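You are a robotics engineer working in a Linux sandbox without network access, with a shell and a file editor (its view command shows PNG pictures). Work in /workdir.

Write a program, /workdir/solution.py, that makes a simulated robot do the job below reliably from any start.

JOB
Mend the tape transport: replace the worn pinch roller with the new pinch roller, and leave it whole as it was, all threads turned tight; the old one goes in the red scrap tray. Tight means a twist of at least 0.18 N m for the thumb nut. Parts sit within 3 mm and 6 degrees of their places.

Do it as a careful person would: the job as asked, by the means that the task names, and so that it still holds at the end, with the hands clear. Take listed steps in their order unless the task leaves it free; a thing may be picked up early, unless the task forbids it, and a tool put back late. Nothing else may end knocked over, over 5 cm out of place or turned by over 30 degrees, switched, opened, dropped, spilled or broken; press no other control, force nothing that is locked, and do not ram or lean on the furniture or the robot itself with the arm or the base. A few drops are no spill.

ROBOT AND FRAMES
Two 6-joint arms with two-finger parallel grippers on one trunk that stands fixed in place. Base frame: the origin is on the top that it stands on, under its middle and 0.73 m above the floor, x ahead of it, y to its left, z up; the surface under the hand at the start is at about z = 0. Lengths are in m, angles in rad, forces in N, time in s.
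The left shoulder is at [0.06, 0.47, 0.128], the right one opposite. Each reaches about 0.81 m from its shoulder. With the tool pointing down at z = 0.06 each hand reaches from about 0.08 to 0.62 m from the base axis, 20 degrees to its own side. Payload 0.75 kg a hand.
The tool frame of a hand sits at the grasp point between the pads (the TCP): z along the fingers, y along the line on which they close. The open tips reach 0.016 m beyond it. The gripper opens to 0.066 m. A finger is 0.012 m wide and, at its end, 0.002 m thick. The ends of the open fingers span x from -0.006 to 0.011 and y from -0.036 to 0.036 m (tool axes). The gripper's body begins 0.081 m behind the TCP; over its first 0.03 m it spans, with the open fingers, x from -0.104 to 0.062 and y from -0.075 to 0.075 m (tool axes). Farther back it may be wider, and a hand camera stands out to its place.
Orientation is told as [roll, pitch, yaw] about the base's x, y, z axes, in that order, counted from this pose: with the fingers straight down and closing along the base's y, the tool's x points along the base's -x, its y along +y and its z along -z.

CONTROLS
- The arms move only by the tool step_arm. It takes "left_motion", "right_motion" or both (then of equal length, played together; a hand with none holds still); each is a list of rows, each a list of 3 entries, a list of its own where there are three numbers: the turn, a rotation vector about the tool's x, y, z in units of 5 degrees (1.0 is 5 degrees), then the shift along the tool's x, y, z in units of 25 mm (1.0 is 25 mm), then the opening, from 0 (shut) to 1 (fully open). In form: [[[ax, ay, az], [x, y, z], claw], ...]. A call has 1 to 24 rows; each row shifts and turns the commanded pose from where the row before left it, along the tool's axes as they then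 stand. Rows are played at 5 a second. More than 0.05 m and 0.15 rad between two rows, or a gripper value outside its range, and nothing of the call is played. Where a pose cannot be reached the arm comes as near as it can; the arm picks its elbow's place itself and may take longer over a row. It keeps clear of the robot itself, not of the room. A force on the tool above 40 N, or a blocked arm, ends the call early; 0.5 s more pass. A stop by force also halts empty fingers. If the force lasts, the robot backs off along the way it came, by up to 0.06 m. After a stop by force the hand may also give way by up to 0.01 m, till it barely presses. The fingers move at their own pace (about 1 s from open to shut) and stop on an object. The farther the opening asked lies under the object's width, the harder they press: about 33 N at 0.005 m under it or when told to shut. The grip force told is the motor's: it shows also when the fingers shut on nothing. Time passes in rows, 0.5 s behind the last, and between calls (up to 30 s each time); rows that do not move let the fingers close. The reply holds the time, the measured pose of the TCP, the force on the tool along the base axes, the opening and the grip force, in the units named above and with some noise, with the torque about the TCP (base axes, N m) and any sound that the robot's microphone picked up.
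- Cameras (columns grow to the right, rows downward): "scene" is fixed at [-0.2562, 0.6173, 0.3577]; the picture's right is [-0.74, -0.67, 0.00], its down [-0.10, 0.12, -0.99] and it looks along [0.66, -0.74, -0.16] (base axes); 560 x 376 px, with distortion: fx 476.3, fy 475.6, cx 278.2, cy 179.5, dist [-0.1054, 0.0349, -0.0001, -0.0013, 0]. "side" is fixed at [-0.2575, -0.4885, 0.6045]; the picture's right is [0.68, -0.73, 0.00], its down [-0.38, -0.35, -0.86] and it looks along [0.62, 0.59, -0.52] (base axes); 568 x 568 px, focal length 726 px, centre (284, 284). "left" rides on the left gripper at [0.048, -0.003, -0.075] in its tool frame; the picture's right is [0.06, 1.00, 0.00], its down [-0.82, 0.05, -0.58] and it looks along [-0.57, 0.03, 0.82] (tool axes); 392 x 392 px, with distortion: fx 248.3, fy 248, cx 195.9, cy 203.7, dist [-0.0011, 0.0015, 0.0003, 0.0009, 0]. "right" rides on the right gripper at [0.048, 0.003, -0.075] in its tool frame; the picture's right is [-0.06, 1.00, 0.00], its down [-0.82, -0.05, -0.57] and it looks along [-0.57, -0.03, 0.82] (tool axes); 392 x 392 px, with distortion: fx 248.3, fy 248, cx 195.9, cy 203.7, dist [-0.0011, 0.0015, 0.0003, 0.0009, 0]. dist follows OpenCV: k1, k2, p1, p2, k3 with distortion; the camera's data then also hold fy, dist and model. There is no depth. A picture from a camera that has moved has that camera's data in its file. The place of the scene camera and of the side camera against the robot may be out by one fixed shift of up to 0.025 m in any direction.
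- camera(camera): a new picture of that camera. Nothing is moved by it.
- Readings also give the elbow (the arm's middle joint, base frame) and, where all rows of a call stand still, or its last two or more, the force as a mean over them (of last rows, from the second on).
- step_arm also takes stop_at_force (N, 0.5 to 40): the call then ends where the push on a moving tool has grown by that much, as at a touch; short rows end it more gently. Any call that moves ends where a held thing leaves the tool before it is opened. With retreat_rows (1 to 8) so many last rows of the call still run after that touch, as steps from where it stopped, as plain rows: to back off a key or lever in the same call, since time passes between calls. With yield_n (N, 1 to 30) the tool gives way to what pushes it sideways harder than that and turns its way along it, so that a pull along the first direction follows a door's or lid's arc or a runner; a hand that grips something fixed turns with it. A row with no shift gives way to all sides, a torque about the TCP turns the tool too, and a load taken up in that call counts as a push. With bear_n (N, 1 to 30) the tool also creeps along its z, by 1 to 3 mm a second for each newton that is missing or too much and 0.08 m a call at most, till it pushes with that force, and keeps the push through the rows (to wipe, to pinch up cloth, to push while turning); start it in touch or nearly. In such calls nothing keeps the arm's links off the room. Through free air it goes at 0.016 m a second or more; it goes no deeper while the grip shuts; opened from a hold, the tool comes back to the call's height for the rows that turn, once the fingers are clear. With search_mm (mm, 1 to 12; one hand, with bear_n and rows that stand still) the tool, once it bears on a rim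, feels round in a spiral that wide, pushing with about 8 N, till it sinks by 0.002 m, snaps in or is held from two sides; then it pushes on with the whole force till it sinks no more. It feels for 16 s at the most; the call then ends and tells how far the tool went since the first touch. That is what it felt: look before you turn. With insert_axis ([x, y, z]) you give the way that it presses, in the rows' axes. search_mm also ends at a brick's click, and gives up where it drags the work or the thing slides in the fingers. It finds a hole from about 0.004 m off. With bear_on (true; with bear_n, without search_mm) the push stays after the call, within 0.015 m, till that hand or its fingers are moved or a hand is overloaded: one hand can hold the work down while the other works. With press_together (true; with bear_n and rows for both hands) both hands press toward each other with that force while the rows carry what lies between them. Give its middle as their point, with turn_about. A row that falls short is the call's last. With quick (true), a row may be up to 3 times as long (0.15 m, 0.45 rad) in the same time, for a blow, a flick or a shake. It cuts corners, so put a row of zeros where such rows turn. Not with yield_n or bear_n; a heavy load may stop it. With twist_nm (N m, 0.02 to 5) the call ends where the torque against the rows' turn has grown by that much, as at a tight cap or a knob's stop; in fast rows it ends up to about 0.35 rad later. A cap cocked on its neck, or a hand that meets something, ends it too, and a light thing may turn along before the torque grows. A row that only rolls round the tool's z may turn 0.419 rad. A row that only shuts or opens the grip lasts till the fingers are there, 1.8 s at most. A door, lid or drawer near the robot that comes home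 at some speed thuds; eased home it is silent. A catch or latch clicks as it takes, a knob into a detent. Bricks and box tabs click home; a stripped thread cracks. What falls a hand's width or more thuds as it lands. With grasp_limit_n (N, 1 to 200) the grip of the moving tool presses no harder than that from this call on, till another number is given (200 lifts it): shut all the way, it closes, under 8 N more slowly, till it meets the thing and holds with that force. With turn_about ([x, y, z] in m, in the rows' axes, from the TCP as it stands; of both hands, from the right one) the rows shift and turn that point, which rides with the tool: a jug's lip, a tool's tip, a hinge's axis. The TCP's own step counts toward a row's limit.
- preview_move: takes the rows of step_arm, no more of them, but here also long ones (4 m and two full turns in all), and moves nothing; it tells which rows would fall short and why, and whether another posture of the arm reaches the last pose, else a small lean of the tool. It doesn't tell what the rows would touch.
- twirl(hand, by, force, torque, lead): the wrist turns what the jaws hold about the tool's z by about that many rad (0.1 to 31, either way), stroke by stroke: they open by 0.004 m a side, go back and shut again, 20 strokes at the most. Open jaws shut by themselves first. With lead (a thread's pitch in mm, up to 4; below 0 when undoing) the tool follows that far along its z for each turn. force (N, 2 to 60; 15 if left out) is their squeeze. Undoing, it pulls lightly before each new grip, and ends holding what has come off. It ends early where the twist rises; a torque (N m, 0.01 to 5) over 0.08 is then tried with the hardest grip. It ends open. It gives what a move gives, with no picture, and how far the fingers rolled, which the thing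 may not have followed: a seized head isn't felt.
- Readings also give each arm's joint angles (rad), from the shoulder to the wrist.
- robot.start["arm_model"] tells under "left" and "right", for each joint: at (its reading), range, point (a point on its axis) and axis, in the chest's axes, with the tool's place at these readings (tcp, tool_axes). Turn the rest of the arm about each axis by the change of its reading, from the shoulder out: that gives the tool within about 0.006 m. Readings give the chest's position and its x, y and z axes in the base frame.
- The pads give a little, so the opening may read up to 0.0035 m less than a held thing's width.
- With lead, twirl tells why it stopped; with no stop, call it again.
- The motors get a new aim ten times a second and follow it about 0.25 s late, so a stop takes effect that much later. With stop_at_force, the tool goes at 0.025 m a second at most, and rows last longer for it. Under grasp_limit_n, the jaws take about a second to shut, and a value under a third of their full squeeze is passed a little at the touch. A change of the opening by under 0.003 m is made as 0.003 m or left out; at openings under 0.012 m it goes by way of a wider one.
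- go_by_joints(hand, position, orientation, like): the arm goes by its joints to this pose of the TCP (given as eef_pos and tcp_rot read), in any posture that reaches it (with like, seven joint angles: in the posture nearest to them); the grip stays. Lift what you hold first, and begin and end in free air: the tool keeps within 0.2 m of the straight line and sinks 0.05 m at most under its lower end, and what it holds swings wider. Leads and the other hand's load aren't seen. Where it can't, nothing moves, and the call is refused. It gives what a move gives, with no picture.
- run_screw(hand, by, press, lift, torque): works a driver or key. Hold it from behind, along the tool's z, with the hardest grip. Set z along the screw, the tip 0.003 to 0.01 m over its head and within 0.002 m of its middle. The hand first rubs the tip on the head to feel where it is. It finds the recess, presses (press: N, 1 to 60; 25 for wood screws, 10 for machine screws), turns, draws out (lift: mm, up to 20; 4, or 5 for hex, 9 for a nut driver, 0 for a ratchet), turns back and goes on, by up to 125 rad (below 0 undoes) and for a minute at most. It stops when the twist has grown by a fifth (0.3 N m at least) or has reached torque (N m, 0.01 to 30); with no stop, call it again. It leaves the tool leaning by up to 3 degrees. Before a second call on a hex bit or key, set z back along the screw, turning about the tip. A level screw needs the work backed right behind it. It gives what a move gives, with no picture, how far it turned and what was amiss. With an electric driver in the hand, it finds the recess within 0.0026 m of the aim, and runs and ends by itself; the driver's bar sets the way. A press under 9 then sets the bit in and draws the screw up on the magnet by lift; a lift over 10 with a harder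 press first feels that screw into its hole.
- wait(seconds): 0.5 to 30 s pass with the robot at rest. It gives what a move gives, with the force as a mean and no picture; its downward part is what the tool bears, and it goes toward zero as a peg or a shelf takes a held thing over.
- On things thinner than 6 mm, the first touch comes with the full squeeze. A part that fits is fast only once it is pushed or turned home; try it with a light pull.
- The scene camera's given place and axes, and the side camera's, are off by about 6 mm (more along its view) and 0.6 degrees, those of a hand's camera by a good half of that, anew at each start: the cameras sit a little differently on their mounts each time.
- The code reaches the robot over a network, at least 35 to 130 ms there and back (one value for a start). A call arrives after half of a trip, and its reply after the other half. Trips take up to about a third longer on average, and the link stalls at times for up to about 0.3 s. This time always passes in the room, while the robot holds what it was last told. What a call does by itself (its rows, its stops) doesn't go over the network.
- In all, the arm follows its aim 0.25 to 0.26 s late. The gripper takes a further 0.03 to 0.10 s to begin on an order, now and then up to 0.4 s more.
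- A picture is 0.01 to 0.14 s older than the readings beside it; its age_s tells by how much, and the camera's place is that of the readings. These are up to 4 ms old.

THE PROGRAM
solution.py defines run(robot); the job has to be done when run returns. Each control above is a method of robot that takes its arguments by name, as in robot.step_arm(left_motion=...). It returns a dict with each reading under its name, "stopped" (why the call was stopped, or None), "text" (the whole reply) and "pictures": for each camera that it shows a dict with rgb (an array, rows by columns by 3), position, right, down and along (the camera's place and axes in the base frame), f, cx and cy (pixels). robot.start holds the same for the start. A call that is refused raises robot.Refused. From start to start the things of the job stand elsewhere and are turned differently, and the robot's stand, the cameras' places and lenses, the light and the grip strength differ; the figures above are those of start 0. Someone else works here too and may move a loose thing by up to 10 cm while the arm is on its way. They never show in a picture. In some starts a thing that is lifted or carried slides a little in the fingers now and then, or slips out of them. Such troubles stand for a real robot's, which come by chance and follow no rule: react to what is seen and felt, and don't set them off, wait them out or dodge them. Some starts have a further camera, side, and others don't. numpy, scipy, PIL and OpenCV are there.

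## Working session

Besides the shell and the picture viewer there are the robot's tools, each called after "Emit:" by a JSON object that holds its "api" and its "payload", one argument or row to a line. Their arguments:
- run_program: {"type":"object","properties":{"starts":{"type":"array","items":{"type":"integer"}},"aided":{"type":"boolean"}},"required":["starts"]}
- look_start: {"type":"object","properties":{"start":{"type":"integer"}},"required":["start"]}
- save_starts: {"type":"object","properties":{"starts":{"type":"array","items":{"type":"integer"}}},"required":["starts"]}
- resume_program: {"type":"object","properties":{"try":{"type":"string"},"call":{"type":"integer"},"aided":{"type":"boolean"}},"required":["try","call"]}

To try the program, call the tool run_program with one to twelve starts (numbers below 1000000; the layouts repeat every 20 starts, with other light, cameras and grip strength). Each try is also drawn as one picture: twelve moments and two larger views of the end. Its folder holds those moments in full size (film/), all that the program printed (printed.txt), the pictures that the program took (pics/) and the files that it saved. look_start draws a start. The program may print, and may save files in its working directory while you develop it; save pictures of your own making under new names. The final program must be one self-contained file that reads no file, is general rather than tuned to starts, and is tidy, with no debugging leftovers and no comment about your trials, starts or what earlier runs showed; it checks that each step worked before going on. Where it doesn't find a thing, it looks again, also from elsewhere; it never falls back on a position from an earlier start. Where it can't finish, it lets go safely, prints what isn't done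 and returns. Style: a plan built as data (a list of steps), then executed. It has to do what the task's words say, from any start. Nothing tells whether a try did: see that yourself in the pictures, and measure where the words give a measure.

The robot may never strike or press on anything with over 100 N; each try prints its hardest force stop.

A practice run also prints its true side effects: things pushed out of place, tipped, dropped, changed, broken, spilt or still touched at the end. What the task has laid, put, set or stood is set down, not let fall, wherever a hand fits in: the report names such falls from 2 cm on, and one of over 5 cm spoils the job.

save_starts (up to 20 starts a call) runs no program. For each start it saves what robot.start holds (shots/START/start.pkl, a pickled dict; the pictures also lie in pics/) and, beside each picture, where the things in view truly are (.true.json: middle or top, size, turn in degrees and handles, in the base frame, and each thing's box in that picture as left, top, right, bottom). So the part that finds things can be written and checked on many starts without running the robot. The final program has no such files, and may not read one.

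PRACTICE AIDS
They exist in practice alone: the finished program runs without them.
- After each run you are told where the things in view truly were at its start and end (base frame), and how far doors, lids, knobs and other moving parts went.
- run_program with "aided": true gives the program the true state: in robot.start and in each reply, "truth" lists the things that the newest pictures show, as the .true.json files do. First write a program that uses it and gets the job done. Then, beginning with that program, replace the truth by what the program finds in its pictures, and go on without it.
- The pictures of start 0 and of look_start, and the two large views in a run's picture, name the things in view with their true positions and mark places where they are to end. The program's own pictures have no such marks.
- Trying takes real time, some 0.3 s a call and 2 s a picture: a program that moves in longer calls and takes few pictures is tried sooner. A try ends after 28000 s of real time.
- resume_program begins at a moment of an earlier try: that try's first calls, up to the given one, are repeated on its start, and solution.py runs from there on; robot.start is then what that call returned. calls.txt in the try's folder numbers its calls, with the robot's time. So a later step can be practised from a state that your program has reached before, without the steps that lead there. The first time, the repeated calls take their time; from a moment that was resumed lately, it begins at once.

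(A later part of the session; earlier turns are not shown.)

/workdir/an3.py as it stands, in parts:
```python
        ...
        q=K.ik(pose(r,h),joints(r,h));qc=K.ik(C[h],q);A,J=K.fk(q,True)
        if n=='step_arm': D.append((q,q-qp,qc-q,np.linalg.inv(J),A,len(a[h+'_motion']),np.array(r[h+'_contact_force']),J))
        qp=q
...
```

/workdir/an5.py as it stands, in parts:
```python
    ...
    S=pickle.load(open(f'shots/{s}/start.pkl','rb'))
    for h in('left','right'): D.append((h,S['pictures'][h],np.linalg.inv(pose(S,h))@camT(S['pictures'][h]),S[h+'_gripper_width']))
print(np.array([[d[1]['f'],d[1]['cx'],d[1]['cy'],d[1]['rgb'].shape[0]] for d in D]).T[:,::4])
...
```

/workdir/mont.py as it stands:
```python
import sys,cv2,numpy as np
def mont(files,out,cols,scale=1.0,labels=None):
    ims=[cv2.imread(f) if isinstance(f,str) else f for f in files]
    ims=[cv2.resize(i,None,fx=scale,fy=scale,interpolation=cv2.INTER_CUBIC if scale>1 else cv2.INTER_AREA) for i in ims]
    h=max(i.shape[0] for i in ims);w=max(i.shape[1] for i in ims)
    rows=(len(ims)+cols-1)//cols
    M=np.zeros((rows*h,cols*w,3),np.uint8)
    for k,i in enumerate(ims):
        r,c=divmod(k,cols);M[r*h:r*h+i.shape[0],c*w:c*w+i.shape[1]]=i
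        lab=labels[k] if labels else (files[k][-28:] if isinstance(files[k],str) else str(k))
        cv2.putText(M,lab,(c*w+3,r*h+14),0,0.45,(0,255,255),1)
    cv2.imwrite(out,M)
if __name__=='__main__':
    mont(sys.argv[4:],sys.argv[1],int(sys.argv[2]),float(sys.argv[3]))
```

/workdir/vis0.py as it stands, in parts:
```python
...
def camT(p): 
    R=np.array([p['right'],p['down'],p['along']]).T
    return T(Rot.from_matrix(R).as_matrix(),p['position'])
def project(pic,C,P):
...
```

View /workdir/v/a.png

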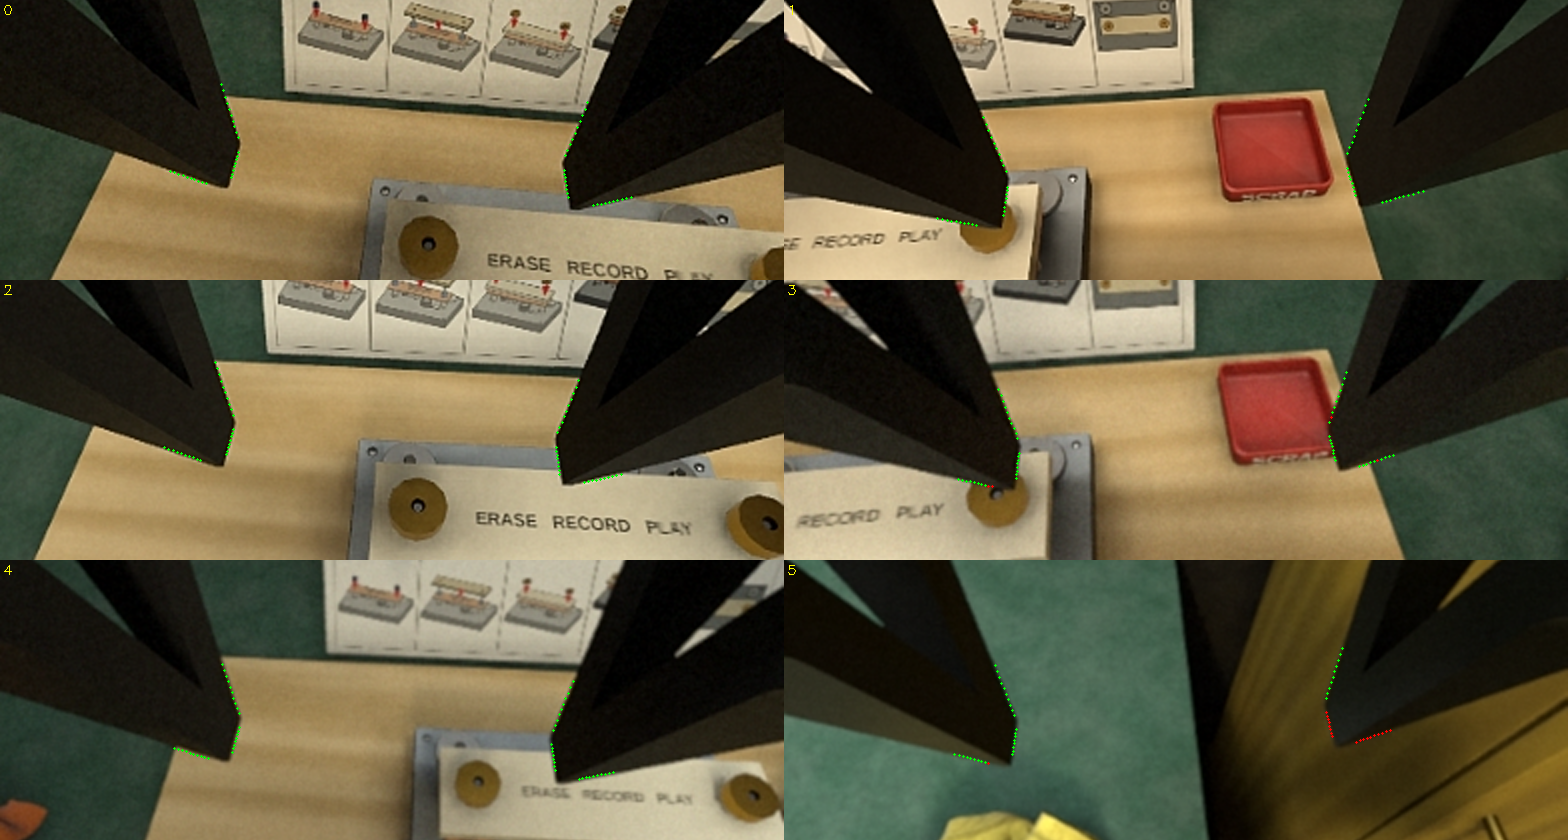

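```bash
cd /workdir
cat > core.py <<'E'
import cv2
import numpy as np
from scipy.spatial.transform import Rotation

# ---------------------------------------------------------------- poses

DOWN = np.diag([-1.0, 1.0, -1.0])
inv = np.linalg.inv


def turn(vector):
    return cv2.Rodrigues(np.asarray(vector, float))[0]


def turn_vector(matrix):
    return Rotation.from_matrix(matrix).as_rotvec()


def pose(position=(0, 0, 0), axes=np.eye(3)):
    result = np.eye(4)
    result[:3, :3], result[:3, 3] = axes, position
    return result


def level(x, y, z, yaw=0.0):
    return pose((x, y, z), turn((0, 0, yaw)))


def hand(x, y, z, yaw=0.0):
    """A tool pose with the fingers straight down."""
    return level(x, y, z, yaw) @ pose(axes=DOWN)


def yaw_of(frame):
    return np.arctan2(-frame[0, 1], frame[1, 1])


def nudged(frame, change):
    """The frame shifted by change[:3] and turned about its origin by change[3:]."""
    return pose(frame[:3, 3] + change[:3], turn(change[3:]) @ frame[:3, :3])


def difference(goal, frame):
    return np.r_[goal[:3, 3] - frame[:3, 3], turn_vector(goal[:3, :3] @ frame[:3, :3].T)]


def carry(frame, points):
    return np.asarray(points) @ frame[:3, :3].T + frame[:3, 3]


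def spread(shift, angle):
    """Covariance of a pose from the deviations of its three shifts and three turns."""
    return np.diag(np.r_[np.broadcast_to(shift, 3), np.broadcast_to(angle, 3)] ** 2)


# ---------------------------------------------------------------- shapes


class Box:
    def __init__(self, x, y, size_x, size_y, foot, top, step=0.004, drawn=True):
        self.low = np.array([x - size_x / 2, y - size_y / 2, foot])
        self.high = np.array([x + size_x / 2, y + size_y / 2, top])
        self.step, self.drawn = step, drawn

    def edges(self, eye):
        """Points and directions along the edges that face the eye."""
        ends, facing = (self.low, self.high), (eye < self.low, eye > self.high)
        found = []
        for along, b, c in ((0, 1, 2), (1, 0, 2), (2, 0, 1)):
            count = max(1, int((self.high - self.low)[along] / self.step))
            for i, j in ((0, 0), (0, 1), (1, 0), (1, 1)):
                if facing[i][b] or facing[j][c]:
                    line = np.zeros((count, 6))
                    line[:, :3] = self.low + np.outer((np.arange(count) + 0.5) / count, self.high - self.low)
                    line[:, b], line[:, c], line[:, 3 + along] = ends[i][b], ends[j][c], 1
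                    found.append(line)
        return np.vstack(found)

    def hides(self, eye, points):
        ray = points - eye + 1e-9
        a, b = (self.low - eye) / ray, (self.high - eye) / ray
        enter, leave = np.minimum(a, b).max(1), np.maximum(a, b).min(1)
        return (enter < leave) & (enter < 0.997) & (leave > 0)


class Disc:
    """An upright cylinder; rings are the radii of further circles on its top."""

    def __init__(self, x, y, radius, foot, top, rings=(), drawn=True):
        self.middle, self.radius, self.foot, self.top = np.array([x, y]), radius, foot, top
        self.rings, self.drawn = rings, drawn

    def edges(self, eye):
        def circle(radius, z, angles):
            c, s = np.cos(angles), np.sin(angles)
            return np.c_[self.middle[0] + radius * c, self.middle[1] + radius * s, z + 0 * c, -s, c, 0 * c]

        def around(radius):
            return np.linspace(0, 2 * np.pi, int(12 + 2200 * radius), endpoint=False)

        found = [circle(r, self.top, around(r)) for r in (self.radius, *self.rings)]
        away = eye[:2] - self.middle
        if np.hypot(*away) > 1.2 * self.radius:
            toward, half = np.arctan2(away[1], away[0]), np.arccos(self.radius / np.hypot(*away))
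            angles = around(self.radius) - np.pi
            found.append(circle(self.radius, self.foot, toward + angles[np.abs(angles) < half]))
            for z in np.arange(self.foot + 0.002, self.top - 0.001, 0.003):
                sides = circle(self.radius, z, toward + np.array([-half, half]))
                sides[:, 3:] = 0, 0, 1
                found.append(sides)
        return np.vstack(found)

    def hides(self, eye, points):
        ray, start = points - eye + 1e-9, eye[:2] - self.middle
        a, b = (ray[:, :2] ** 2).sum(1), ray[:, :2] @ start
        root = np.sqrt(np.maximum(b * b - a * (start @ start - (0.98 * self.radius) ** 2), 0))
        z0, z1 = (self.foot - eye[2]) / ray[:, 2], (self.top - eye[2]) / ray[:, 2]
        enter = np.maximum((-b - root) / a, np.minimum(z0, z1))
        leave = np.minimum((-b + root) / a, np.maximum(z0, z1))
        return (enter < leave) & (enter < 0.997) & (leave > 0)


class Body:
    def __init__(self, name, shapes, frame=np.eye(4)):
        self.name, self.shapes, self.frame = name, shapes, frame

    def edges(self, eye, frame=None):
        frame = self.frame if frame is None else frame
        eye = carry(inv(frame), eye)
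        found = np.vstack([s.edges(eye) for s in self.shapes if s.drawn])
        found = found[~np.any([s.hides(eye, found[:, :3]) for s in self.shapes], 0)]
        return np.c_[carry(frame, found[:, :3]), found[:, 3:] @ frame[:3, :3].T]

    def hides(self, eye, points):
        back = inv(self.frame)
        eye, points = carry(back, eye), carry(back, points)
        return np.any([s.hides(eye, points) for s in self.shapes], 0)


# ---------------------------------------------------------------- pictures

TIP = 0.0164


def finger_outline(opening):
    """Edges near both fingertips in the tool's frame, each with the finger on its left."""
    found = []
    for side in (-1, 1):
        y = side * opening / 2
        for start, way, steps, sense in (
                ((0.0086, y, TIP), (-1, 0, 0), np.linspace(0.002, 0.0075, 8), 1),
                ((-0.00086, y, TIP), (-0.2255, side * 0.03, -1), np.linspace(0.002, 0.016, 10), 1),
                ((0.0086, y + side * 0.0033, TIP), (0.2526, side * 0.251, -1), np.linspace(0.002, 0.012, 10), -1)):
            found.append(np.c_[start + np.outer(steps, way), np.tile(way, (len(steps), 1)) * -side * sense])
    return np.vstack(found)


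class View:
    """One picture of a hand camera. `camera` is its pose in the transport's frame."""

    def __init__(self, picture):
        self.rgb = picture["rgb"]
        self.image = cv2.GaussianBlur(self.rgb.astype(np.float32), (0, 0), 0.7)
        self.focal = np.array([picture["f"], picture.get("fy", picture["f"])])
        self.centre = np.array([picture["cx"], picture["cy"]])
        self.dist = np.array(picture.get("dist", np.zeros(5)), float)
        axes = np.array([picture["right"], picture["down"], picture["along"]]).T
        self.told = pose(picture["position"], turn(turn_vector(axes)))
        self.camera = self.told
        self.free = np.ones(self.rgb.shape[:2], bool)

    def project(self, points, camera=None):
        seen = carry(inv(self.camera if camera is None else camera), points)
        x, y = (seen[..., i] / np.maximum(seen[..., 2], 1e-3) for i in (0, 1))
        k1, k2, p1, p2, k3 = self.dist
        r2 = np.minimum(x * x + y * y, 4)
        gain = 1 + r2 * (k1 + r2 * (k2 + r2 * k3))
        return self.centre + self.focal * np.stack([x * gain + 2 * p1 * x * y + p2 * (r2 + 2 * x * x),
                                                    y * gain + 2 * p2 * x * y + p1 * (r2 + 2 * y * y)], -1)

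    def shows(self, pixels):
        height, width = self.free.shape
        u, v = pixels[..., 0], pixels[..., 1]
        inside = (u > 2) & (v > 2) & (u < width - 3) & (v < height - 3)
        return inside & self.free[np.where(inside, v, 0).astype(int), np.where(inside, u, 0).astype(int)]

    def sample(self, pixels):
        pixels = np.asarray(pixels, np.float32)
        return cv2.remap(self.image, pixels[..., 0], pixels[..., 1], cv2.INTER_LINEAR,
                         borderMode=cv2.BORDER_REPLICATE)

    def hide_fingers(self, mount, opening):
        covered = np.zeros(self.free.shape, np.uint8)
        for side in (-1, 1):
            finger = [(0.0095, 0, TIP), (-0.001, 0, TIP), (0.009, 0.002, TIP), (-0.001, 0.002, TIP),
                      (-0.018, 0.002, -0.06), (-0.018, 0.022, -0.06), (0.023, 0.002, -0.04), (0.023, 0.017, -0.04)]
            knuckle = [(x, y, z) for x, z in ((0.02, -0.034), (0.033, -0.044), (0.03, -0.052), (0.0, -0.06))
                       for y in (0.002, 0.03)]
            for corners in (finger, knuckle):
                corners = (np.array(corners) + (0, opening / 2, 0)) * (1, side, 1)
                outline = np.clip(self.project(corners, mount), -3000, 3000).astype(np.int32)
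                cv2.fillConvexPoly(covered, cv2.convexHull(outline), 1)
        self.free = cv2.dilate(covered, np.ones((7, 7))) == 0

    def crossings(self, pixels, normals, reach, dark_to_light=False):
        """Offsets and strengths of the colour steps along each normal."""
        offsets = np.arange(-reach - 1.5, reach + 1.6, 0.5)
        along = normals[:, ::-1] * (-1, 1)
        line = pixels[:, None] + offsets[:, None] * normals[:, None]
        profile = sum(self.sample(line + t * along[:, None]) for t in (-1.5, 0, 1.5)) / 3
        change = profile[:, 4:] - profile[:, :-4]
        grey = change.mean(2)
        if dark_to_light:
            size = np.maximum(grey, 0)
        else:
            size = np.sqrt(grey ** 2 + 1.5 * ((change - grey[..., None]) ** 2).sum(2))
        before, here, after = size[:, :-2], size[:, 1:-1], size[:, 2:]
        strength = here / (2 * np.sqrt(profile[:, 3:-3].mean(2) + 6))
        strength *= (here >= before) & (here > after) & (strength > 0.3)
        fine = np.clip(0.25 * (before - after) / np.minimum(before - 2 * here + after, -1e-6), -0.5, 0.5)
        return offsets[3:-3] + fine, np.minimum(strength, 1.5)

    def align(self, outline, guess, covariance, reaches, start=None, moves_camera=False, **options):
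        """Fits a pose so that the edges given by outline(pose) lie on the picture's edges."""
        prior, frame = inv(covariance), guess if start is None else start
        for reach in reaches:
            camera = frame if moves_camera else self.camera
            edges = outline(frame)
            pixels = self.project(edges[:, :3], camera)
            visible = self.shows(pixels)
            edges, pixels = edges[visible], pixels[visible]
            if len(edges) < 8:
                return Fit(guess, covariance, np.zeros((0, 2)), np.zeros(0, bool))
            points = edges[:, :3]
            along = self.project(points + 1e-5 * edges[:, 3:], camera) - pixels
            normals = along[:, ::-1] * (1, -1) / (np.linalg.norm(along, axis=1, keepdims=True) + 1e-12)
            offsets, strength = self.crossings(pixels, normals, reach, **options)
            slope = np.stack([((self.project(points + 1e-5 * e, camera) - pixels) * normals).sum(1) / 1e-5
                              for e in np.eye(3)], 1)
            slope = np.c_[slope, np.cross(points - frame[:3, 3], slope)] * (-1 if moves_camera else 1)
            drift, change = difference(frame, guess), np.zeros(6)
            for scale in np.geomspace(0.6 * reach, max(0.7, reach / 6), 6):
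                weights = strength * np.exp(-0.5 * ((offsets - (slope @ change)[:, None]) / scale) ** 2)
                total = weights.sum(1)
                aim = (weights * offsets).sum(1) / (total + 1e-9)
                trust = total / (total + 0.15) / max(scale, 1.2) ** 2
                information = slope.T @ (trust[:, None] * slope) + prior
                change = np.linalg.solve(information, slope.T @ (trust * aim) - prior @ drift)
            frame = nudged(frame, change)
        return Fit(frame, inv(information), pixels + normals * (slope @ change)[:, None], total > 0.2)

    def search(self, outline, guess, covariance, tries, reaches=(12, 7, 4, 3), **options):
        """The best of several fits that begin at poses scattered about the guess."""
        scatter = np.random.default_rng(0).multivariate_normal(np.zeros(6), covariance, tries)
        fits = [self.align(outline, guess, covariance, (4, 3), **options)]
        fits += [self.align(outline, guess, covariance, reaches, nudged(guess, change * (i > 0)), **options)
                 for i, change in enumerate(scatter)]

        def merit(fit):
            drift = difference(fit.frame, guess)
            return 2 * fit.hits.sum() - len(fit.hits) - drift @ np.linalg.solve(covariance, drift)
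        return max(fits, key=merit)


class Fit:
    def __init__(self, frame, covariance, pixels, hits):
        self.frame, self.covariance, self.pixels, self.hits = frame, covariance, pixels, hits
        self.support = hits.mean() if len(hits) else 0.0


def unhidden(edges, eye, bodies):
    for body in bodies:
        edges = edges[~body.hides(eye, edges[:, :3])]
    return edges


# ---------------------------------------------------------------- arms

JOINTS = [0, 1, 3, 4, 5, 6]
FULL_OPENING = 0.066
DEAD_BAND = np.array([0.0035, 0.018, 0.008, 0.004, 0.004, 0.004])
WANDER = spread(0.0007, 0.003)


class Arm:
    """One arm, steered in the transport's frame.

    Its `errors` are learnt from its pictures: offsets of the joints, of the camera's mount and of
    the transport's place, and a remainder that holds only near the present pose.
    """

    def __init__(self, robot, side):
        self.robot, self.side = robot, side
        start = robot.start
        model = start["arm_model"][side]
        chest = pose(start["chest position"], np.array(start["chest axes"], float).T)
        self.zero = np.array(model["at"])[JOINTS]
        self.limits = np.array(model["range"])[JOINTS]
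        self.axes = np.array(model["axis"])[JOINTS] @ chest[:3, :3].T
        self.axes /= np.linalg.norm(self.axes, axis=1, keepdims=True)
        self.pivots = carry(chest, np.array(model["point"])[JOINTS])
        self.home = chest @ pose(model["tcp"], turn(turn_vector(np.array(model["tool_axes"]).T)))
        self.note(start)
        self.told_mount = self.mount = None
        self.strain = np.zeros(6)
        self.claw = self.opening / FULL_OPENING
        self.place_at(np.eye(4), spread(0.001, 0.001))

    # kinematics

    def forward(self, joints):
        """The tool's pose in the base frame and its Jacobian."""
        frame, axes, pivots = np.eye(4), [], []
        for axis, pivot, angle in zip(self.axes, self.pivots, joints - self.zero):
            axes.append(frame[:3, :3] @ axis)
            pivots.append(carry(frame, pivot))
            rotation = turn(axis * angle)
            frame = frame @ pose(pivot - rotation @ pivot, rotation)
        frame = frame @ self.home
        return frame, np.c_[np.cross(axes, frame[:3, 3] - pivots), axes].T

    def true_pose(self, joints, errors=None):
        """The tool's pose in the transport's frame and its Jacobian."""
        errors = self.errors if errors is None else errors
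        frame, jacobian = self.forward(joints + errors[:6])
        back = inv(nudged(self.site, errors[12:18]))
        frame = nudged(back @ frame @ nudged(np.eye(4), errors[6:12]), errors[18:])
        return frame, np.kron(np.eye(2), back[:3, :3]) @ jacobian

    @staticmethod
    def solve(model, goal, joints):
        """Joints at which model(joints) is the goal, and whether they were found."""
        for _ in range(40):
            frame, jacobian = model(joints)
            miss = difference(goal, frame)
            if np.abs(miss).max() < 1e-5:
                return joints, True
            step = np.linalg.solve(jacobian.T @ jacobian + 1e-5 * np.eye(6), jacobian.T @ miss)
            joints = joints + step * min(1, 0.3 / np.abs(step).max())
        return joints, False

    @property
    def tool(self):
        return self.true_pose(self.joints)[0]

    # readings

    def note(self, reply):
        self.reply = reply
        axes = Rotation.from_euler("xyz", reply[self.side + "_tcp_rot"]).as_matrix() @ DOWN
        self.told = pose(reply[self.side + "_eef_pos"], axes)
        self.joints = self.solve(self.forward, self.told, np.array(reply[self.side + "_joint angles"])[JOINTS])[0]
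        self.opening = reply[self.side + "_gripper_width"]

    def place_at(self, site, doubt):
        """Starts the error model anew, with the transport at `site` in the base frame."""
        self.site, self.errors, self.last_seen = site, np.zeros(24), None
        joint_doubt = 0.03 ** 2 * np.eye(6)
        shift = self.forward(self.joints)[1][:3]
        gain = joint_doubt @ shift.T @ inv(shift @ joint_doubt @ shift.T + 0.007 ** 2 * np.eye(3))
        self.doubt = np.zeros((24, 24))
        for i, block in enumerate((joint_doubt - gain @ shift @ joint_doubt, spread(0.0004, 0.006), doubt, WANDER)):
            self.doubt[6 * i:6 * i + 6, 6 * i:6 * i + 6] = block

    def picture(self):
        view = View(self.robot.camera(camera=self.side)["pictures"][self.side])
        if self.told_mount is None:
            self.told_mount = self.mount = inv(self.told) @ view.told
        view.joints = self.solve(self.forward, view.told @ inv(self.told_mount), self.joints)[0]
        view.camera = self.true_pose(view.joints)[0] @ self.mount
        view.hide_fingers(self.mount, self.opening)
        return view

    def find_fingers(self, view):
        """Measures where the camera truly sits against the fingertips."""
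        view.free[:] = True
        edges = finger_outline(self.opening)
        fit = view.search(lambda _: edges, self.told_mount, spread(0.003, 1e-5), 6,
                          moves_camera=True, dark_to_light=True)
        if fit.support > 0.8:
            self.mount = fit.frame
        view.camera = self.true_pose(view.joints)[0] @ self.mount
        view.hide_fingers(self.mount, self.opening)
        return fit

    def expect(self, view):
        """Slope of the camera's pose with the errors, and the doubt about that pose."""
        here = self.true_pose(view.joints)[0]
        if self.last_seen is not None:
            keep = np.exp(-np.linalg.norm(difference(here, self.last_seen) * np.repeat([1, 0.1], 3)) / 0.1) * 0.9
            fade = np.r_[np.ones(18), np.full(6, keep)]
            self.errors, self.doubt = self.errors * fade, self.doubt * np.outer(fade, fade)
            self.doubt[18:, 18:] += (1 - keep ** 2) * WANDER
        self.last_seen = here
        view.camera = self.true_pose(view.joints)[0] @ self.mount
        slope = np.stack([difference(self.true_pose(view.joints, self.errors + 1e-5 * e)[0] @ self.mount, view.camera)
                          for e in np.eye(24)], 1) / 1e-5
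        return slope, slope @ self.doubt @ slope.T

    def learn(self, view, slope, doubt, fit):
        gain = self.doubt @ slope.T @ inv(doubt)
        self.doubt = self.doubt - gain @ (doubt - fit.covariance) @ gain.T
        for _ in range(3):
            self.errors = self.errors + gain @ difference(fit.frame, self.true_pose(view.joints)[0] @ self.mount)
        view.camera = fit.frame

    # motion

    def command(self, joints, strain):
        """The pose to ask for so that the soft joints come to rest at `joints`."""
        sag = -0.04 * abs(self.forward(joints)[1][2, 1])
        return self.forward(joints + strain + (0, sag, 0, 0, 0, 0))[0]

    def play(self, track, opening=None, touching=False):
        """Leads the joints through the track, pushing each through its dead band first."""
        if opening is not None:
            self.claw = float(np.clip(opening / FULL_OPENING, 0, 1))
        for first in range(0, len(track), 24):
            began = last = self.joints
            strain, rows = self.strain, []
            asked = self.command(last, strain)
            for joints in track[first:first + 24]:
                way = joints - last
                push = np.clip(np.abs(way) / 0.001, 0, 1)
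                edge = np.sign(way) * DEAD_BAND
                strain = strain + push * (edge - strain)
                goal = self.command(joints, strain)
                step = inv(asked) @ goal
                rows.append([(np.degrees(turn_vector(step[:3, :3])) / 5).tolist(), (step[:3, 3] / 0.025).tolist(),
                             self.claw])
                asked, last = goal, joints
            self.note(self.robot.step_arm(**{self.side + "_motion": rows}))
            self.strain = strain + last - self.joints
            if not touching:
                slid = (np.abs(self.joints - began) > 0.003) & (np.abs(strain) > 0.9 * DEAD_BAND)
                self.strain = np.where(slid, np.sign(strain) * DEAD_BAND,
                                       np.clip(self.strain, -2 * DEAD_BAND, 2 * DEAD_BAND))

    def track(self, legs):
        """Joints, row by row, along straight legs given as (tool pose, speed)."""
        frame, joints, track = self.tool, self.joints, []
        for goal, speed in legs:
            change = difference(goal, frame)
            change[5] += 2 * np.pi * np.round((yaw_of(goal) - yaw_of(frame) - change[5]) / (2 * np.pi))
            length = max(np.linalg.norm(change[:3]) / (0.2 * speed), np.linalg.norm(change[3:]) / 0.12)
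            count = max(1, int(np.ceil(length)))
            steps = np.ones(count) if count < 3 else np.r_[0.5, np.ones(count - 1), 0.4, 0.1]
            for part in np.cumsum(steps) / steps.sum():
                joints, reached = self.solve(self.true_pose, nudged(frame, part * change), joints)
                if not reached:
                    raise Trouble(f"the {self.side} arm cannot reach {goal[:3, 3].round(3)}")
                track.append(joints)
            frame = goal
        return track

    def move(self, *legs, opening=None, touching=False):
        track = self.track(legs)
        self.play(track + track[-1:], opening, touching)

    def settle(self, goal, within=0.0004, height_within=0.001, rounds=4):
        """Trims the tool onto the goal, mostly with the joints that stick least."""
        weights = np.array([1, 1, 0.5, 0.04, 0.04, 0.15])
        for _ in range(rounds):
            frame, jacobian = self.true_pose(self.joints)
            miss = difference(goal, frame)
            if (np.hypot(*miss[:2]) < within and abs(miss[2]) < height_within
                    and np.hypot(*miss[3:5]) < 0.02 and abs(miss[5]) < 8 * within):
                return
            options = []
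            for used in ([0, 3, 4, 5], [0, 1, 3, 4, 5], [0, 1, 2, 3, 4, 5]):
                step = np.zeros(6)
                step[used] = np.linalg.lstsq(weights[:, None] * jacobian[:, used], weights * miss, rcond=None)[0]
                options.append((np.linalg.norm(weights * (miss - jacobian @ step)) + 0.0004 * len(used), step))
            self.play([self.joints + min(options, key=lambda option: option[0])[1]] * 2)

    def grip(self, opening):
        self.play([self.joints], opening, touching=True)


class Trouble(Exception):
    """A step could not be done."""
E
cat > dev.py <<'E'
import numpy as np, pickle, time, json
class Log:
    """records every call; log.pkl = list of (name,args,reply,wall seconds)"""
    def __init__(s,robot):
        s.robot=robot;s.start=robot.start;s.Refused=robot.Refused;s.log=[('start',{},robot.start,0)];s.out=open('log.txt','w')
    def __getattr__(s,n):
        def f(**k):
            t=time.time();r=getattr(s.robot,n)(**k);s.log.append((n,k,r,time.time()-t))
            if len(s.log)%25==0: s.save()
            return r
        return f
    def mark(s,tag,data=None): s.log.append(('mark',{'tag':tag},pickle.loads(pickle.dumps(data)),0))
    def say(s,*a):
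        t=[l[2]['t'] for l in s.log if l[0]!='mark' and 't' in l[2]][-1]
        print('c%d t%.0f'%(sum(l[0]!='mark' for l in s.log)-1,t),*a,file=s.out,flush=True)
    def truth(s,name):
        T=[l[2]['truth'] for l in s.log if l[0]!='mark' and 'truth' in l[2]]
        return [(t['centre'],t['yaw'],t['tilt']) for t in T[-1] if t['name']==name] if T else []
    def save(s): pickle.dump(s.log,open('log.pkl','wb'))
class Replay:
    """offline stand-in for the robot: hands out the recorded replies"""
    def __init__(s,path): s.log=pickle.load(open(path+'/log.pkl','rb'));s.start=s.log[0][2];s.next=None
    def camera(s,camera): return s.next
def draw(view,fits,k=2,rot=True):
    import cv2
    im=view.rgb[...,::-1].copy();im[~view.free]=im[~view.free]//2+(40,0,0)
    im=cv2.resize(im,None,fx=k,fy=k,interpolation=cv2.INTER_CUBIC)
    for f in fits:
        for u,g in zip(f.pixels,f.hits): cv2.circle(im,tuple(np.round((u+.5)*k-.5).astype(int).tolist()),1,(0,255,0) if g else (0,0,255),-1)
    return cv2.rotate(im,cv2.ROTATE_180) if rot else im
E
cat > an6.py <<'E'
from core import *
from dev import *
from mont import mont
import sys
np.set_printoptions(precision=2,suppress=True,linewidth=200)
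R=Replay(sys.argv[1]);A={h:Arm(R,h) for h in('left','right')}
B=[Body('board',[Box(0,0,.32,.66,0,.009,.012)]),Body('deck',[Box(0,0,.15,.24,.009,.045,.006)]),Body('cover',[Box(0,0,.056,.208,.099,.111,.005)])]+[Body('nut',[Disc(0,y,.0137,.111,.125,(.0035,))]) for y in(-.082,.082)]
def outline(C):
    return np.vstack([unhidden(b.edges(C[:3,3]),C[:3,3],[o for o in B if o is not b]) for b in B])
ims=[];seen=set()
for n,a,r,_ in R.log[1:]:
    if n!='camera':
        for arm in A.values(): arm.note(r)
        continue
    arm=A[a['camera']];R.next=r;t=time.time()
    first=arm.side not in seen;seen.add(arm.side)
    if first: arm.place_at(level(.335,.09,0),spread((.005,.005,.002),(.004,.004,.01)))
    v=arm.picture()
    if first: f=arm.find_fingers(v);print('fingers',f.support,difference(arm.mount,arm.told_mount)*1e3)
    sl,d=arm.expect(v);f=v.search(outline,v.camera,d,20 if first else 1,moves_camera=True)
    e=difference(f.frame@inv(arm.mount),v.camera@inv(arm.mount));arm.learn(v,sl,d,f)
    print(arm.side,e[:3]*1e3,np.degrees(e[3:]),round(f.support,2),len(f.hits),round(time.time()-t,2));ims.append(draw(v,[f],1.2))
mont([ims[i] for i in(5,6,8,12,20,21,25,28)],'v/a.png',4)
E
python3 an6.py runs/004_start1 | cut -c1-90
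```

```text
fingers 1.0 [ 0.37  0.69 -0.34 -0.    0.    0.  ]
left [-1.62 -1.37  1.42] [-1.27  0.09 -0.44] 0.9 261 0.31
left [ 0.18  0.76 -0.35] [0.16 0.01 0.04] 0.96 192 0.03
left [ 0.98  0.5  -1.23] [-0.12 -0.07  0.19] 0.95 166 0.03
left [-0.82  0.24 -0.48] [-0.07 -0.15  0.22] 0.94 525 0.04
left [ 0.26  0.71 -0.99] [-0.03  0.13 -0.24] 0.95 116 0.03
left [-0.71 -0.48 -0.88] [-0.02 -0.13  0.22] 0.89 273 0.03
left [-0.27 -0.35  0.81] [ 0.12 -0.03 -0.02] 0.94 227 0.03
left [ 0.75 -0.83 -0.76] [ 0.01  0.06 -0.  ] 0.92 273 0.03
left [-0.41 -0.1  -0.9 ] [-0.04  0.03  0.24] 0.97 510 0.03
left [ 0.26 -0.18 -0.47] [ 0.02  0.05 -0.37] 0.98 231 0.03
left [-0.05  0.45 -1.07] [ 0.06 -0.1   0.37] 0.91 395 0.03
left [-0.25 -0.31  0.56] [ 0.01 -0.01 -0.29] 0.96 316 0.03
left [ 0.81 -0.18 -0.58] [-0.01  0.09 -0.  ] 1.0 202 0.03
left [-0.15 -0.02 -0.49] [-0.1   0.06  0.11] 0.93 286 0.03
left [ 0.06 -0.6  -0.39] [-0.    0.11 -0.38] 0.94 284 0.03
left [ 0.55  0.63 -1.  ] [-0.2  -0.05  0.5 ] 0.88 350 0.04
left [-0.45 -0.07  0.46] [ 0.03 -0.02 -0.31] 0.93 211 0.03
left [ 0.51 -0.23 -0.62] [ 0.02  0.02 -0.09] 0.95 277 0.03
left [-0.41 -0.25  0.05] [0.   0.08 0.12] 0.91 246 0.03
left [ 0.16 -0.16 -0.52] [ 0.01  0.07 -0.54] 0.97 411 0.03
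fingers 0.9821428571428571 [ 1.39 -0.58 -4.12 -0.   -0.    0.  ]
right [ 0.31 -2.58  2.35] [-1.52 -0.42 -2.92] 0.91 211 0.31
right [0.73 2.16 0.4 ] [-0.21 -0.02 -0.07] 0.93 122 0.03
right [ 0.95 -1.04 -1.14] [0.23 0.15 0.06] 0.96 114 0.03
right [-1.43 -0.26  0.18] [ 0.01 -0.16 -0.13] 0.92 529 0.04
right [ 0.95 -0.06 -0.86] [ 0.16 -0.02  0.33] 1.0 62 0.03
right [-0.36 -0.44  0.49] [ 0.29  0.05 -0.12] 0.9 278 0.03
right [-0.22  1.19  0.63] [-0.12 -0.05  0.01] 0.89 190 0.03
right [ 0.46 -0.2  -0.91] [ 0.04  0.17 -0.04] 0.95 226 0.03
right [-1.16  0.33 -0.43] [-0.09  0.02 -0.33] 0.98 519 0.04
right [ 0.42  0.5  -0.71] [-0.08  0.08  0.21] 0.94 162 0.03
```

View /workdir/v/a.png

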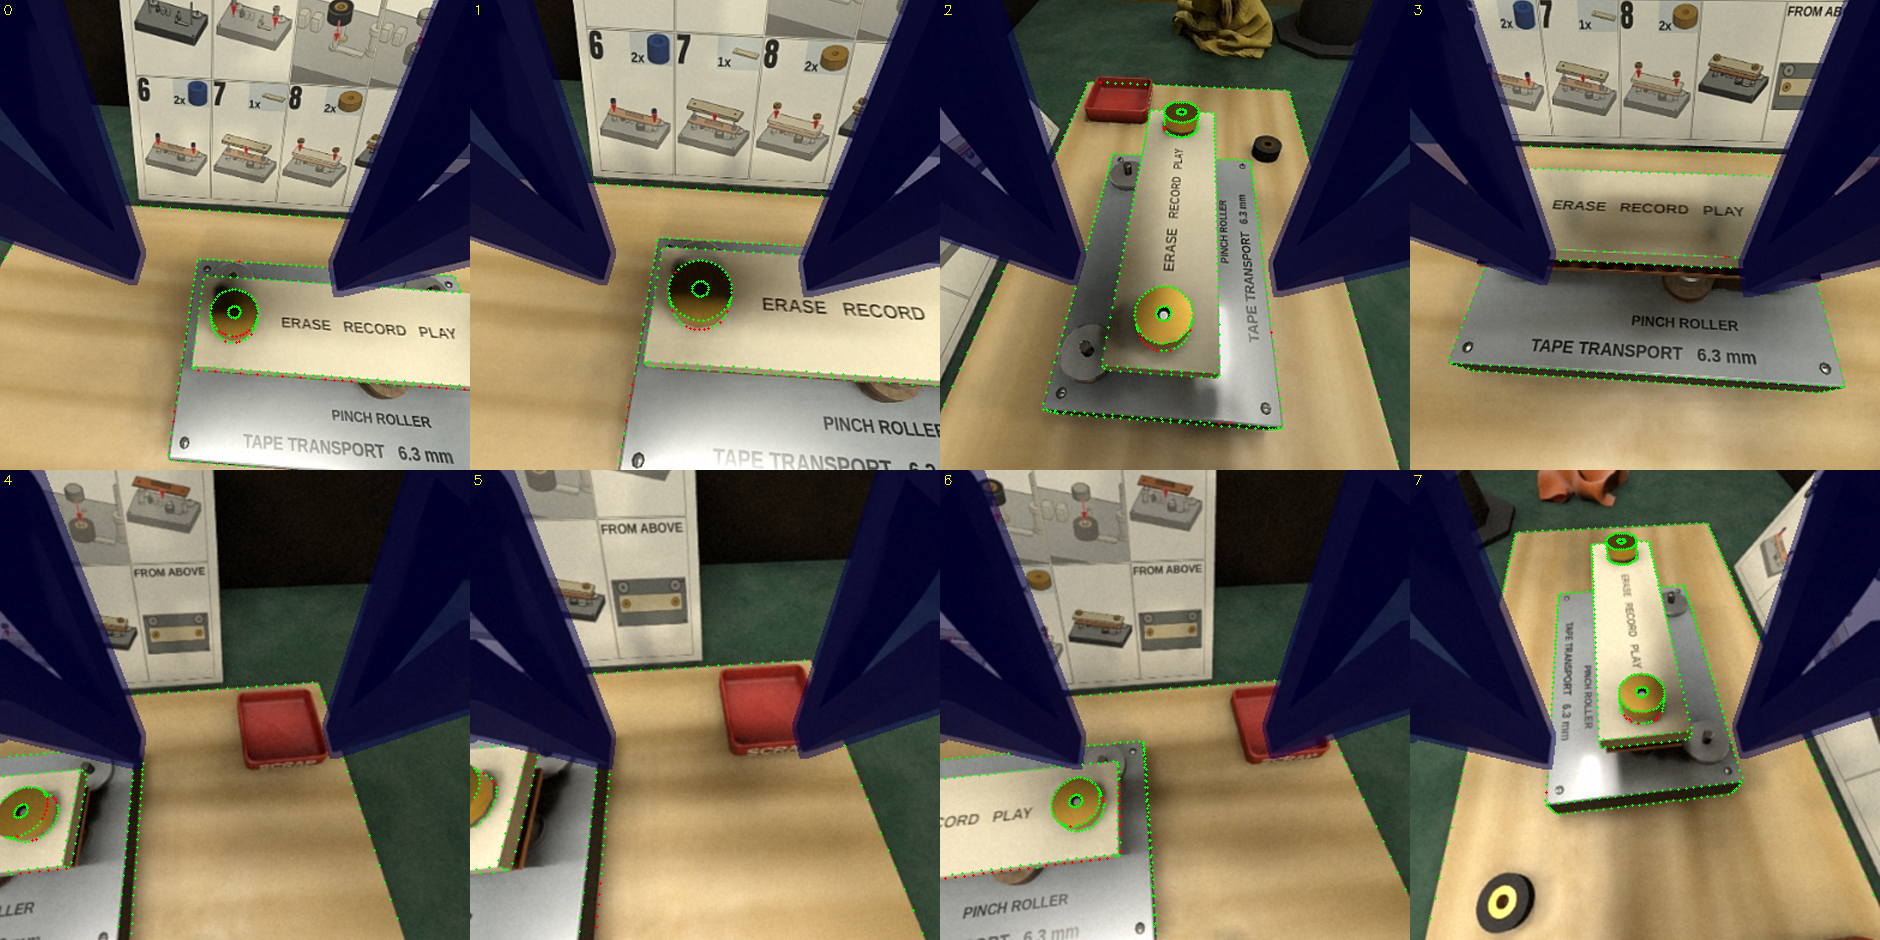

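```bash
cd /workdir; sed -i 's/(-0.018, 0.002, -0.06), (-0.018, 0.022, -0.06)/(-0.021, 0.001, -0.06), (-0.021, 0.022, -0.06)/' core.py; cat > solution.py <<'E'
import sys,os; sys.path.insert(0,'/workdir')
from core import *
from dev import *
np.set_printoptions(precision=1,suppress=True,linewidth=200)
def run(robot):
    robot=Log(robot)
    try: go(robot)
    finally: robot.save()
def go(R):
    variant=int(os.getcwd().split('start')[-1])
    Y=R.truth('tape transport')[0][0][1]
    A={h:Arm(R,h) for h in('left','right')};L,Rr=A['left'],A['right']
    for a in A.values(): a.place_at(level(.335,Y,0),spread((.005,.005,.002),(.004,.004,.01)))
    P={'cover':Body('head cover',[Box(0,0,.056,.208,0,.012,.005)],level(0,0,.099)),
       'shield':Body('head shield',[Box(0,0,.052,.2,0,.004,.005)],level(0,0,.081)),
       'cap':Body('roller cap',[Disc(0,0,.012,0,.011)],level(-.014,-.028,.065)),
       'worn':Body('worn pinch roller',[Disc(0,0,.017,0,.016)],level(-.014,-.028,.048))}
    for s,y in(('L',.082),('R',-.082)):
        P['nut'+s]=Body('thumb nut',[Disc(0,0,.0137,.003,.014,(.0035,))],level(0,y,.111))
        P['spacer'+s]=Body('cover spacer',[Disc(0,0,.009,0,.014)],level(0,y,.085))
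    F=[Body('board',[Box(0,0,.32,.66,0,.009,.012)]),Body('deck',[Box(0,0,.15,.24,.009,.045,.006)])]
    moved=set();held={}
    def look(a,tag,tries=1):
        v=a.picture()
        if tries>1: a.find_fingers(v)
        for k,(b,G) in held.items(): P[k].frame=b.tool@G
        B=F+list(P.values());D=F+[P[k] for k in P if k not in moved]
        out=lambda C:np.vstack([unhidden(b.edges(C[:3,3]),C[:3,3],[o for o in B if o is not b]) for b in D])
        sl,d=a.expect(v);f=v.search(out,v.camera,d,tries,moves_camera=True);e=difference(f.frame@inv(a.mount),v.camera@inv(a.mount))
        if f.support>.6: a.learn(v,sl,d,f)
        R.mark(tag,dict(camera=v.camera,mount=a.mount,opening=a.opening,parts={k:P[k].frame for k in P},held=list(held),side=a.side,moved=moved))
        R.say('look',tag,e[:3]*1e3,round(f.support,2),len(f.hits))
    def go_to(a,goal,tag,fine=True):
        a.settle(goal) if fine else None
        R.say(tag,'miss',difference(goal,a.tool)*1e3)
    def over(a,goal,opening=None,z=.155):
        t=a.tool;legs=[]
        if t[2,3]<z-.01: legs.append((nudged(t,np.array([0,0,z-t[2,3],0,0,0])),.08))
        legs.append((nudged(goal,np.array([0,0,max(z-goal[2,3],0),0,0,0])),.2))
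        if goal[2,3]<z: legs.append((goal,.12))
        a.move(*legs,opening=opening);R.say('over miss',difference(goal,a.tool)*1e3)
    up=lambda f,d:nudged(f,np.array([0,0,d,0,0,0]))
    def take(a,k,tipz,top,width,yaw=0.,off=.0025):
        x,y,z=P[k].frame[:3,3];g=hand(x,y,z+tipz+TIP,yaw)@pose((-off,0,0));hov=up(g,top-tipz+.006)
        over(a,hov,min(.066,width+.012));look(a,k+' hover');go_to(a,hov,'hover')
        a.move((g,.04));R.say('down miss',difference(g,a.tool)*1e3);look(a,k+' around');go_to(a,g,'around')
        a.grip(0);R.say('grip',a.opening,difference(g,a.tool)*1e3);moved.add(k);held[k]=(a,inv(a.tool)@P[k].frame);look(a,k+' gripped')
        return g
    def lift(a,k,z):
        t=a.tool;g=up(t,z-(t@held[k][1])[2,3]);a.move((g,.03));R.say('lift',a.reply['stopped'],a.opening,difference(g,a.tool)*1e3,a.reply[a.side+'_contact_force']);look(a,k+' lifted');R.say(R.truth(P[k].name))
    def park(a,k,x,y,yaw=0.):
        G=held[k][1];t=hand(0,0,0,yaw);t[:3,3]=np.array([x,y,.009])-(t@G)[:3,3]
        over(a,up(t,.008));look(a,k+' low');a.move((up(t,-.002),.02),touching=True);R.say('down',difference(t,a.tool)*1e3,a.reply[a.side+'_contact_force'])
        P[k].frame=a.tool@G;P[k].frame[2,3]=.009;del held[k];a.grip(min(.066,a.opening+.012));a.move((up(t,.02),.06),(up(t,.05),.1));look(a,k+' parked');R.say(P[k].frame[:3,3]*1e3+(335,Y*1e3,0),R.truth(P[k].name))
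    def twirl(a,**k):
        t=time.time();t0=a.reply['t'];r=R.twirl(hand=a.side,**k);a.note(r);a.strain=np.zeros(6);a.claw=0. if r[a.side+'_grip_force']>3 else a.opening/.066
        R.say('twirl',k,round(r['t']-t0),round(time.time()-t),r['stopped'],[l for l in r['text'].split('\n') if not l.startswith(('left','right','chest','t:'))],a.opening,r[a.side+'_grip_force'],a.tool[:3,3]*1e3,yaw_of(a.tool),a.joints)
        return r
    def undo(a,k):
        for i in range(4):
            twirl(a,by=-6.28 if i==0 else -31,lead=-2.0,force=25);look(a,k+' twirled');R.say(R.truth('thumb nut'))
            if a.claw==0: break
        else: raise Trouble('nut')
        x,y=P[k].frame[:2,3];held[k]=(a,inv(a.tool)@level(x,y,a.tool[2,3]-TIP-.004))
    def tolerance(a,k,seat,entry,offs,yaw):
        G=held[k][1];t=seat@inv(G)
        for o in offs:
            g=nudged(t,np.array([o[0],o[1],entry+.003-seat[2,3],0,0,0]));a.move((g,.03));look(a,k+' test');go_to(a,g,'test')
            g=up(g,-.011);a.move((g,.015),touching=True);R.say('TEST',k,o,difference(g,a.tool)*1e3,a.reply[a.side+'_contact_force']);look(a,k+' tested');R.say(R.truth(P[k].name))
            a.move((up(g,.012),.03))
    Rr.move((hand(-.05,-.26,.2),.2));look(Rr,'first',20)
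    L.move((hand(-.02,.15,.22),.2));look(L,'first',20);L.move((hand(0,.09,.19,-1.57),.2));look(L,'second')
    ra=L
    if Y<.06: ra=Rr
    def away(): L.move((up(L.tool,max(0,.17-L.tool[2,3])),.15),(hand(-.04,.25,.2),.2))
    for k,a,spot in(('nutL',L,(-.13,.29)),('nutR',ra,(-.13,.235) if ra is L else(0,-.17))):
        if a is Rr: away();Rr.move((hand(-.03,-.14,.18,1.2),.2));look(Rr,'second')
        g=take(a,k,.004,.014,.028,off=0);del held[k];undo(a,k);lift(a,k,.135)
        if variant==5 and k=='nutL':
            t=level(0,.082,.125)@inv(held[k][1]);t[:3,:3]=a.tool[:3,:3];t[:2,3]=np.array([0,.082])-(a.tool@held[k][1])[:2,3]+a.tool[:2,3]
            a.move((t,.03));look(a,'nut over');go_to(a,t,'nut over');a.move((up(t,-.008),.015),touching=True);R.say('on stud',a.tool[:3,3]*1e3,a.reply['left_contact_force']);look(a,'nut on');R.say(R.truth('thumb nut'))
            del held[k]
            for i in range(3):
                r=twirl(a,by=31,lead=2.0,force=25,torque=.3);look(a,'nut tight');R.say(R.truth('thumb nut'))
                if min(t[0][2] for t in R.truth('thumb nut') if t[0][1]>Y)<.1185:break
            return
        park(a,k,*spot)
        if a is Rr: over(Rr,hand(-.05,-.26,.2))
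    take(L,'cover',.001,.012,.056,-np.pi/2);lift(L,'cover',.135)
    if variant==8: tolerance(L,'cover',level(0,0,.099),.122,[(0,0),(.001,0),(0,.0015),(-.002,0)],0);lift(L,'cover',.135)
    park(L,'cover',.01,.285)
    for k,a,spot in(('spacerL',L,(-.13,.18)),('spacerR',ra,(-.13,.125) if ra is L else(-.06,-.17))):
        if a is Rr: away()
        x,y=P[k].frame[:2,3];over(a,hand(x,y,.15),.03);look(a,k+' high')
        take(a,k,.003,.014,.018);lift(a,k,.135)
        if variant==0 and k=='spacerL': tolerance(L,k,level(0,.082,.085),.122,[(0,0),(.001,0),(0,.0015),(-.002,0),(0,-.003)],0);lift(a,k,.135)
        park(a,k,*spot)
        if a is Rr: over(Rr,hand(-.05,-.26,.2))
    over(L,hand(-.05,.03,.15),.066);look(L,'shield front')
    take(L,'shield',.005,.015,.03,-np.pi/2);lift(L,'shield',.135);park(L,'shield',.01,.195)
    for g in(hand(-.03,.02,.15),hand(0,.05,.155,-1.57),hand(-.07,0,.14,-.5)):
        over(L,g,.066);look(L,'bare')
    take(L,'cap',.002,.011,.024);lift(L,'cap',.1);park(L,'cap',-.13,.07)
    take(L,'worn',.004,.016,.034);lift(L,'worn',.09);park(L,'worn',-.125,-.02)
    for g in(hand(-.014,-.028,.09),hand(-.03,-.01,.12),hand(-.014,-.01,.13,-1.57),hand(-.09,.01,.1,-.4),hand(-.06,.2,.2),hand(-.12,.2,.12)):
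        over(L,g,.066,z=.145);look(L,'empty')
E
```

```text
(no output)
```

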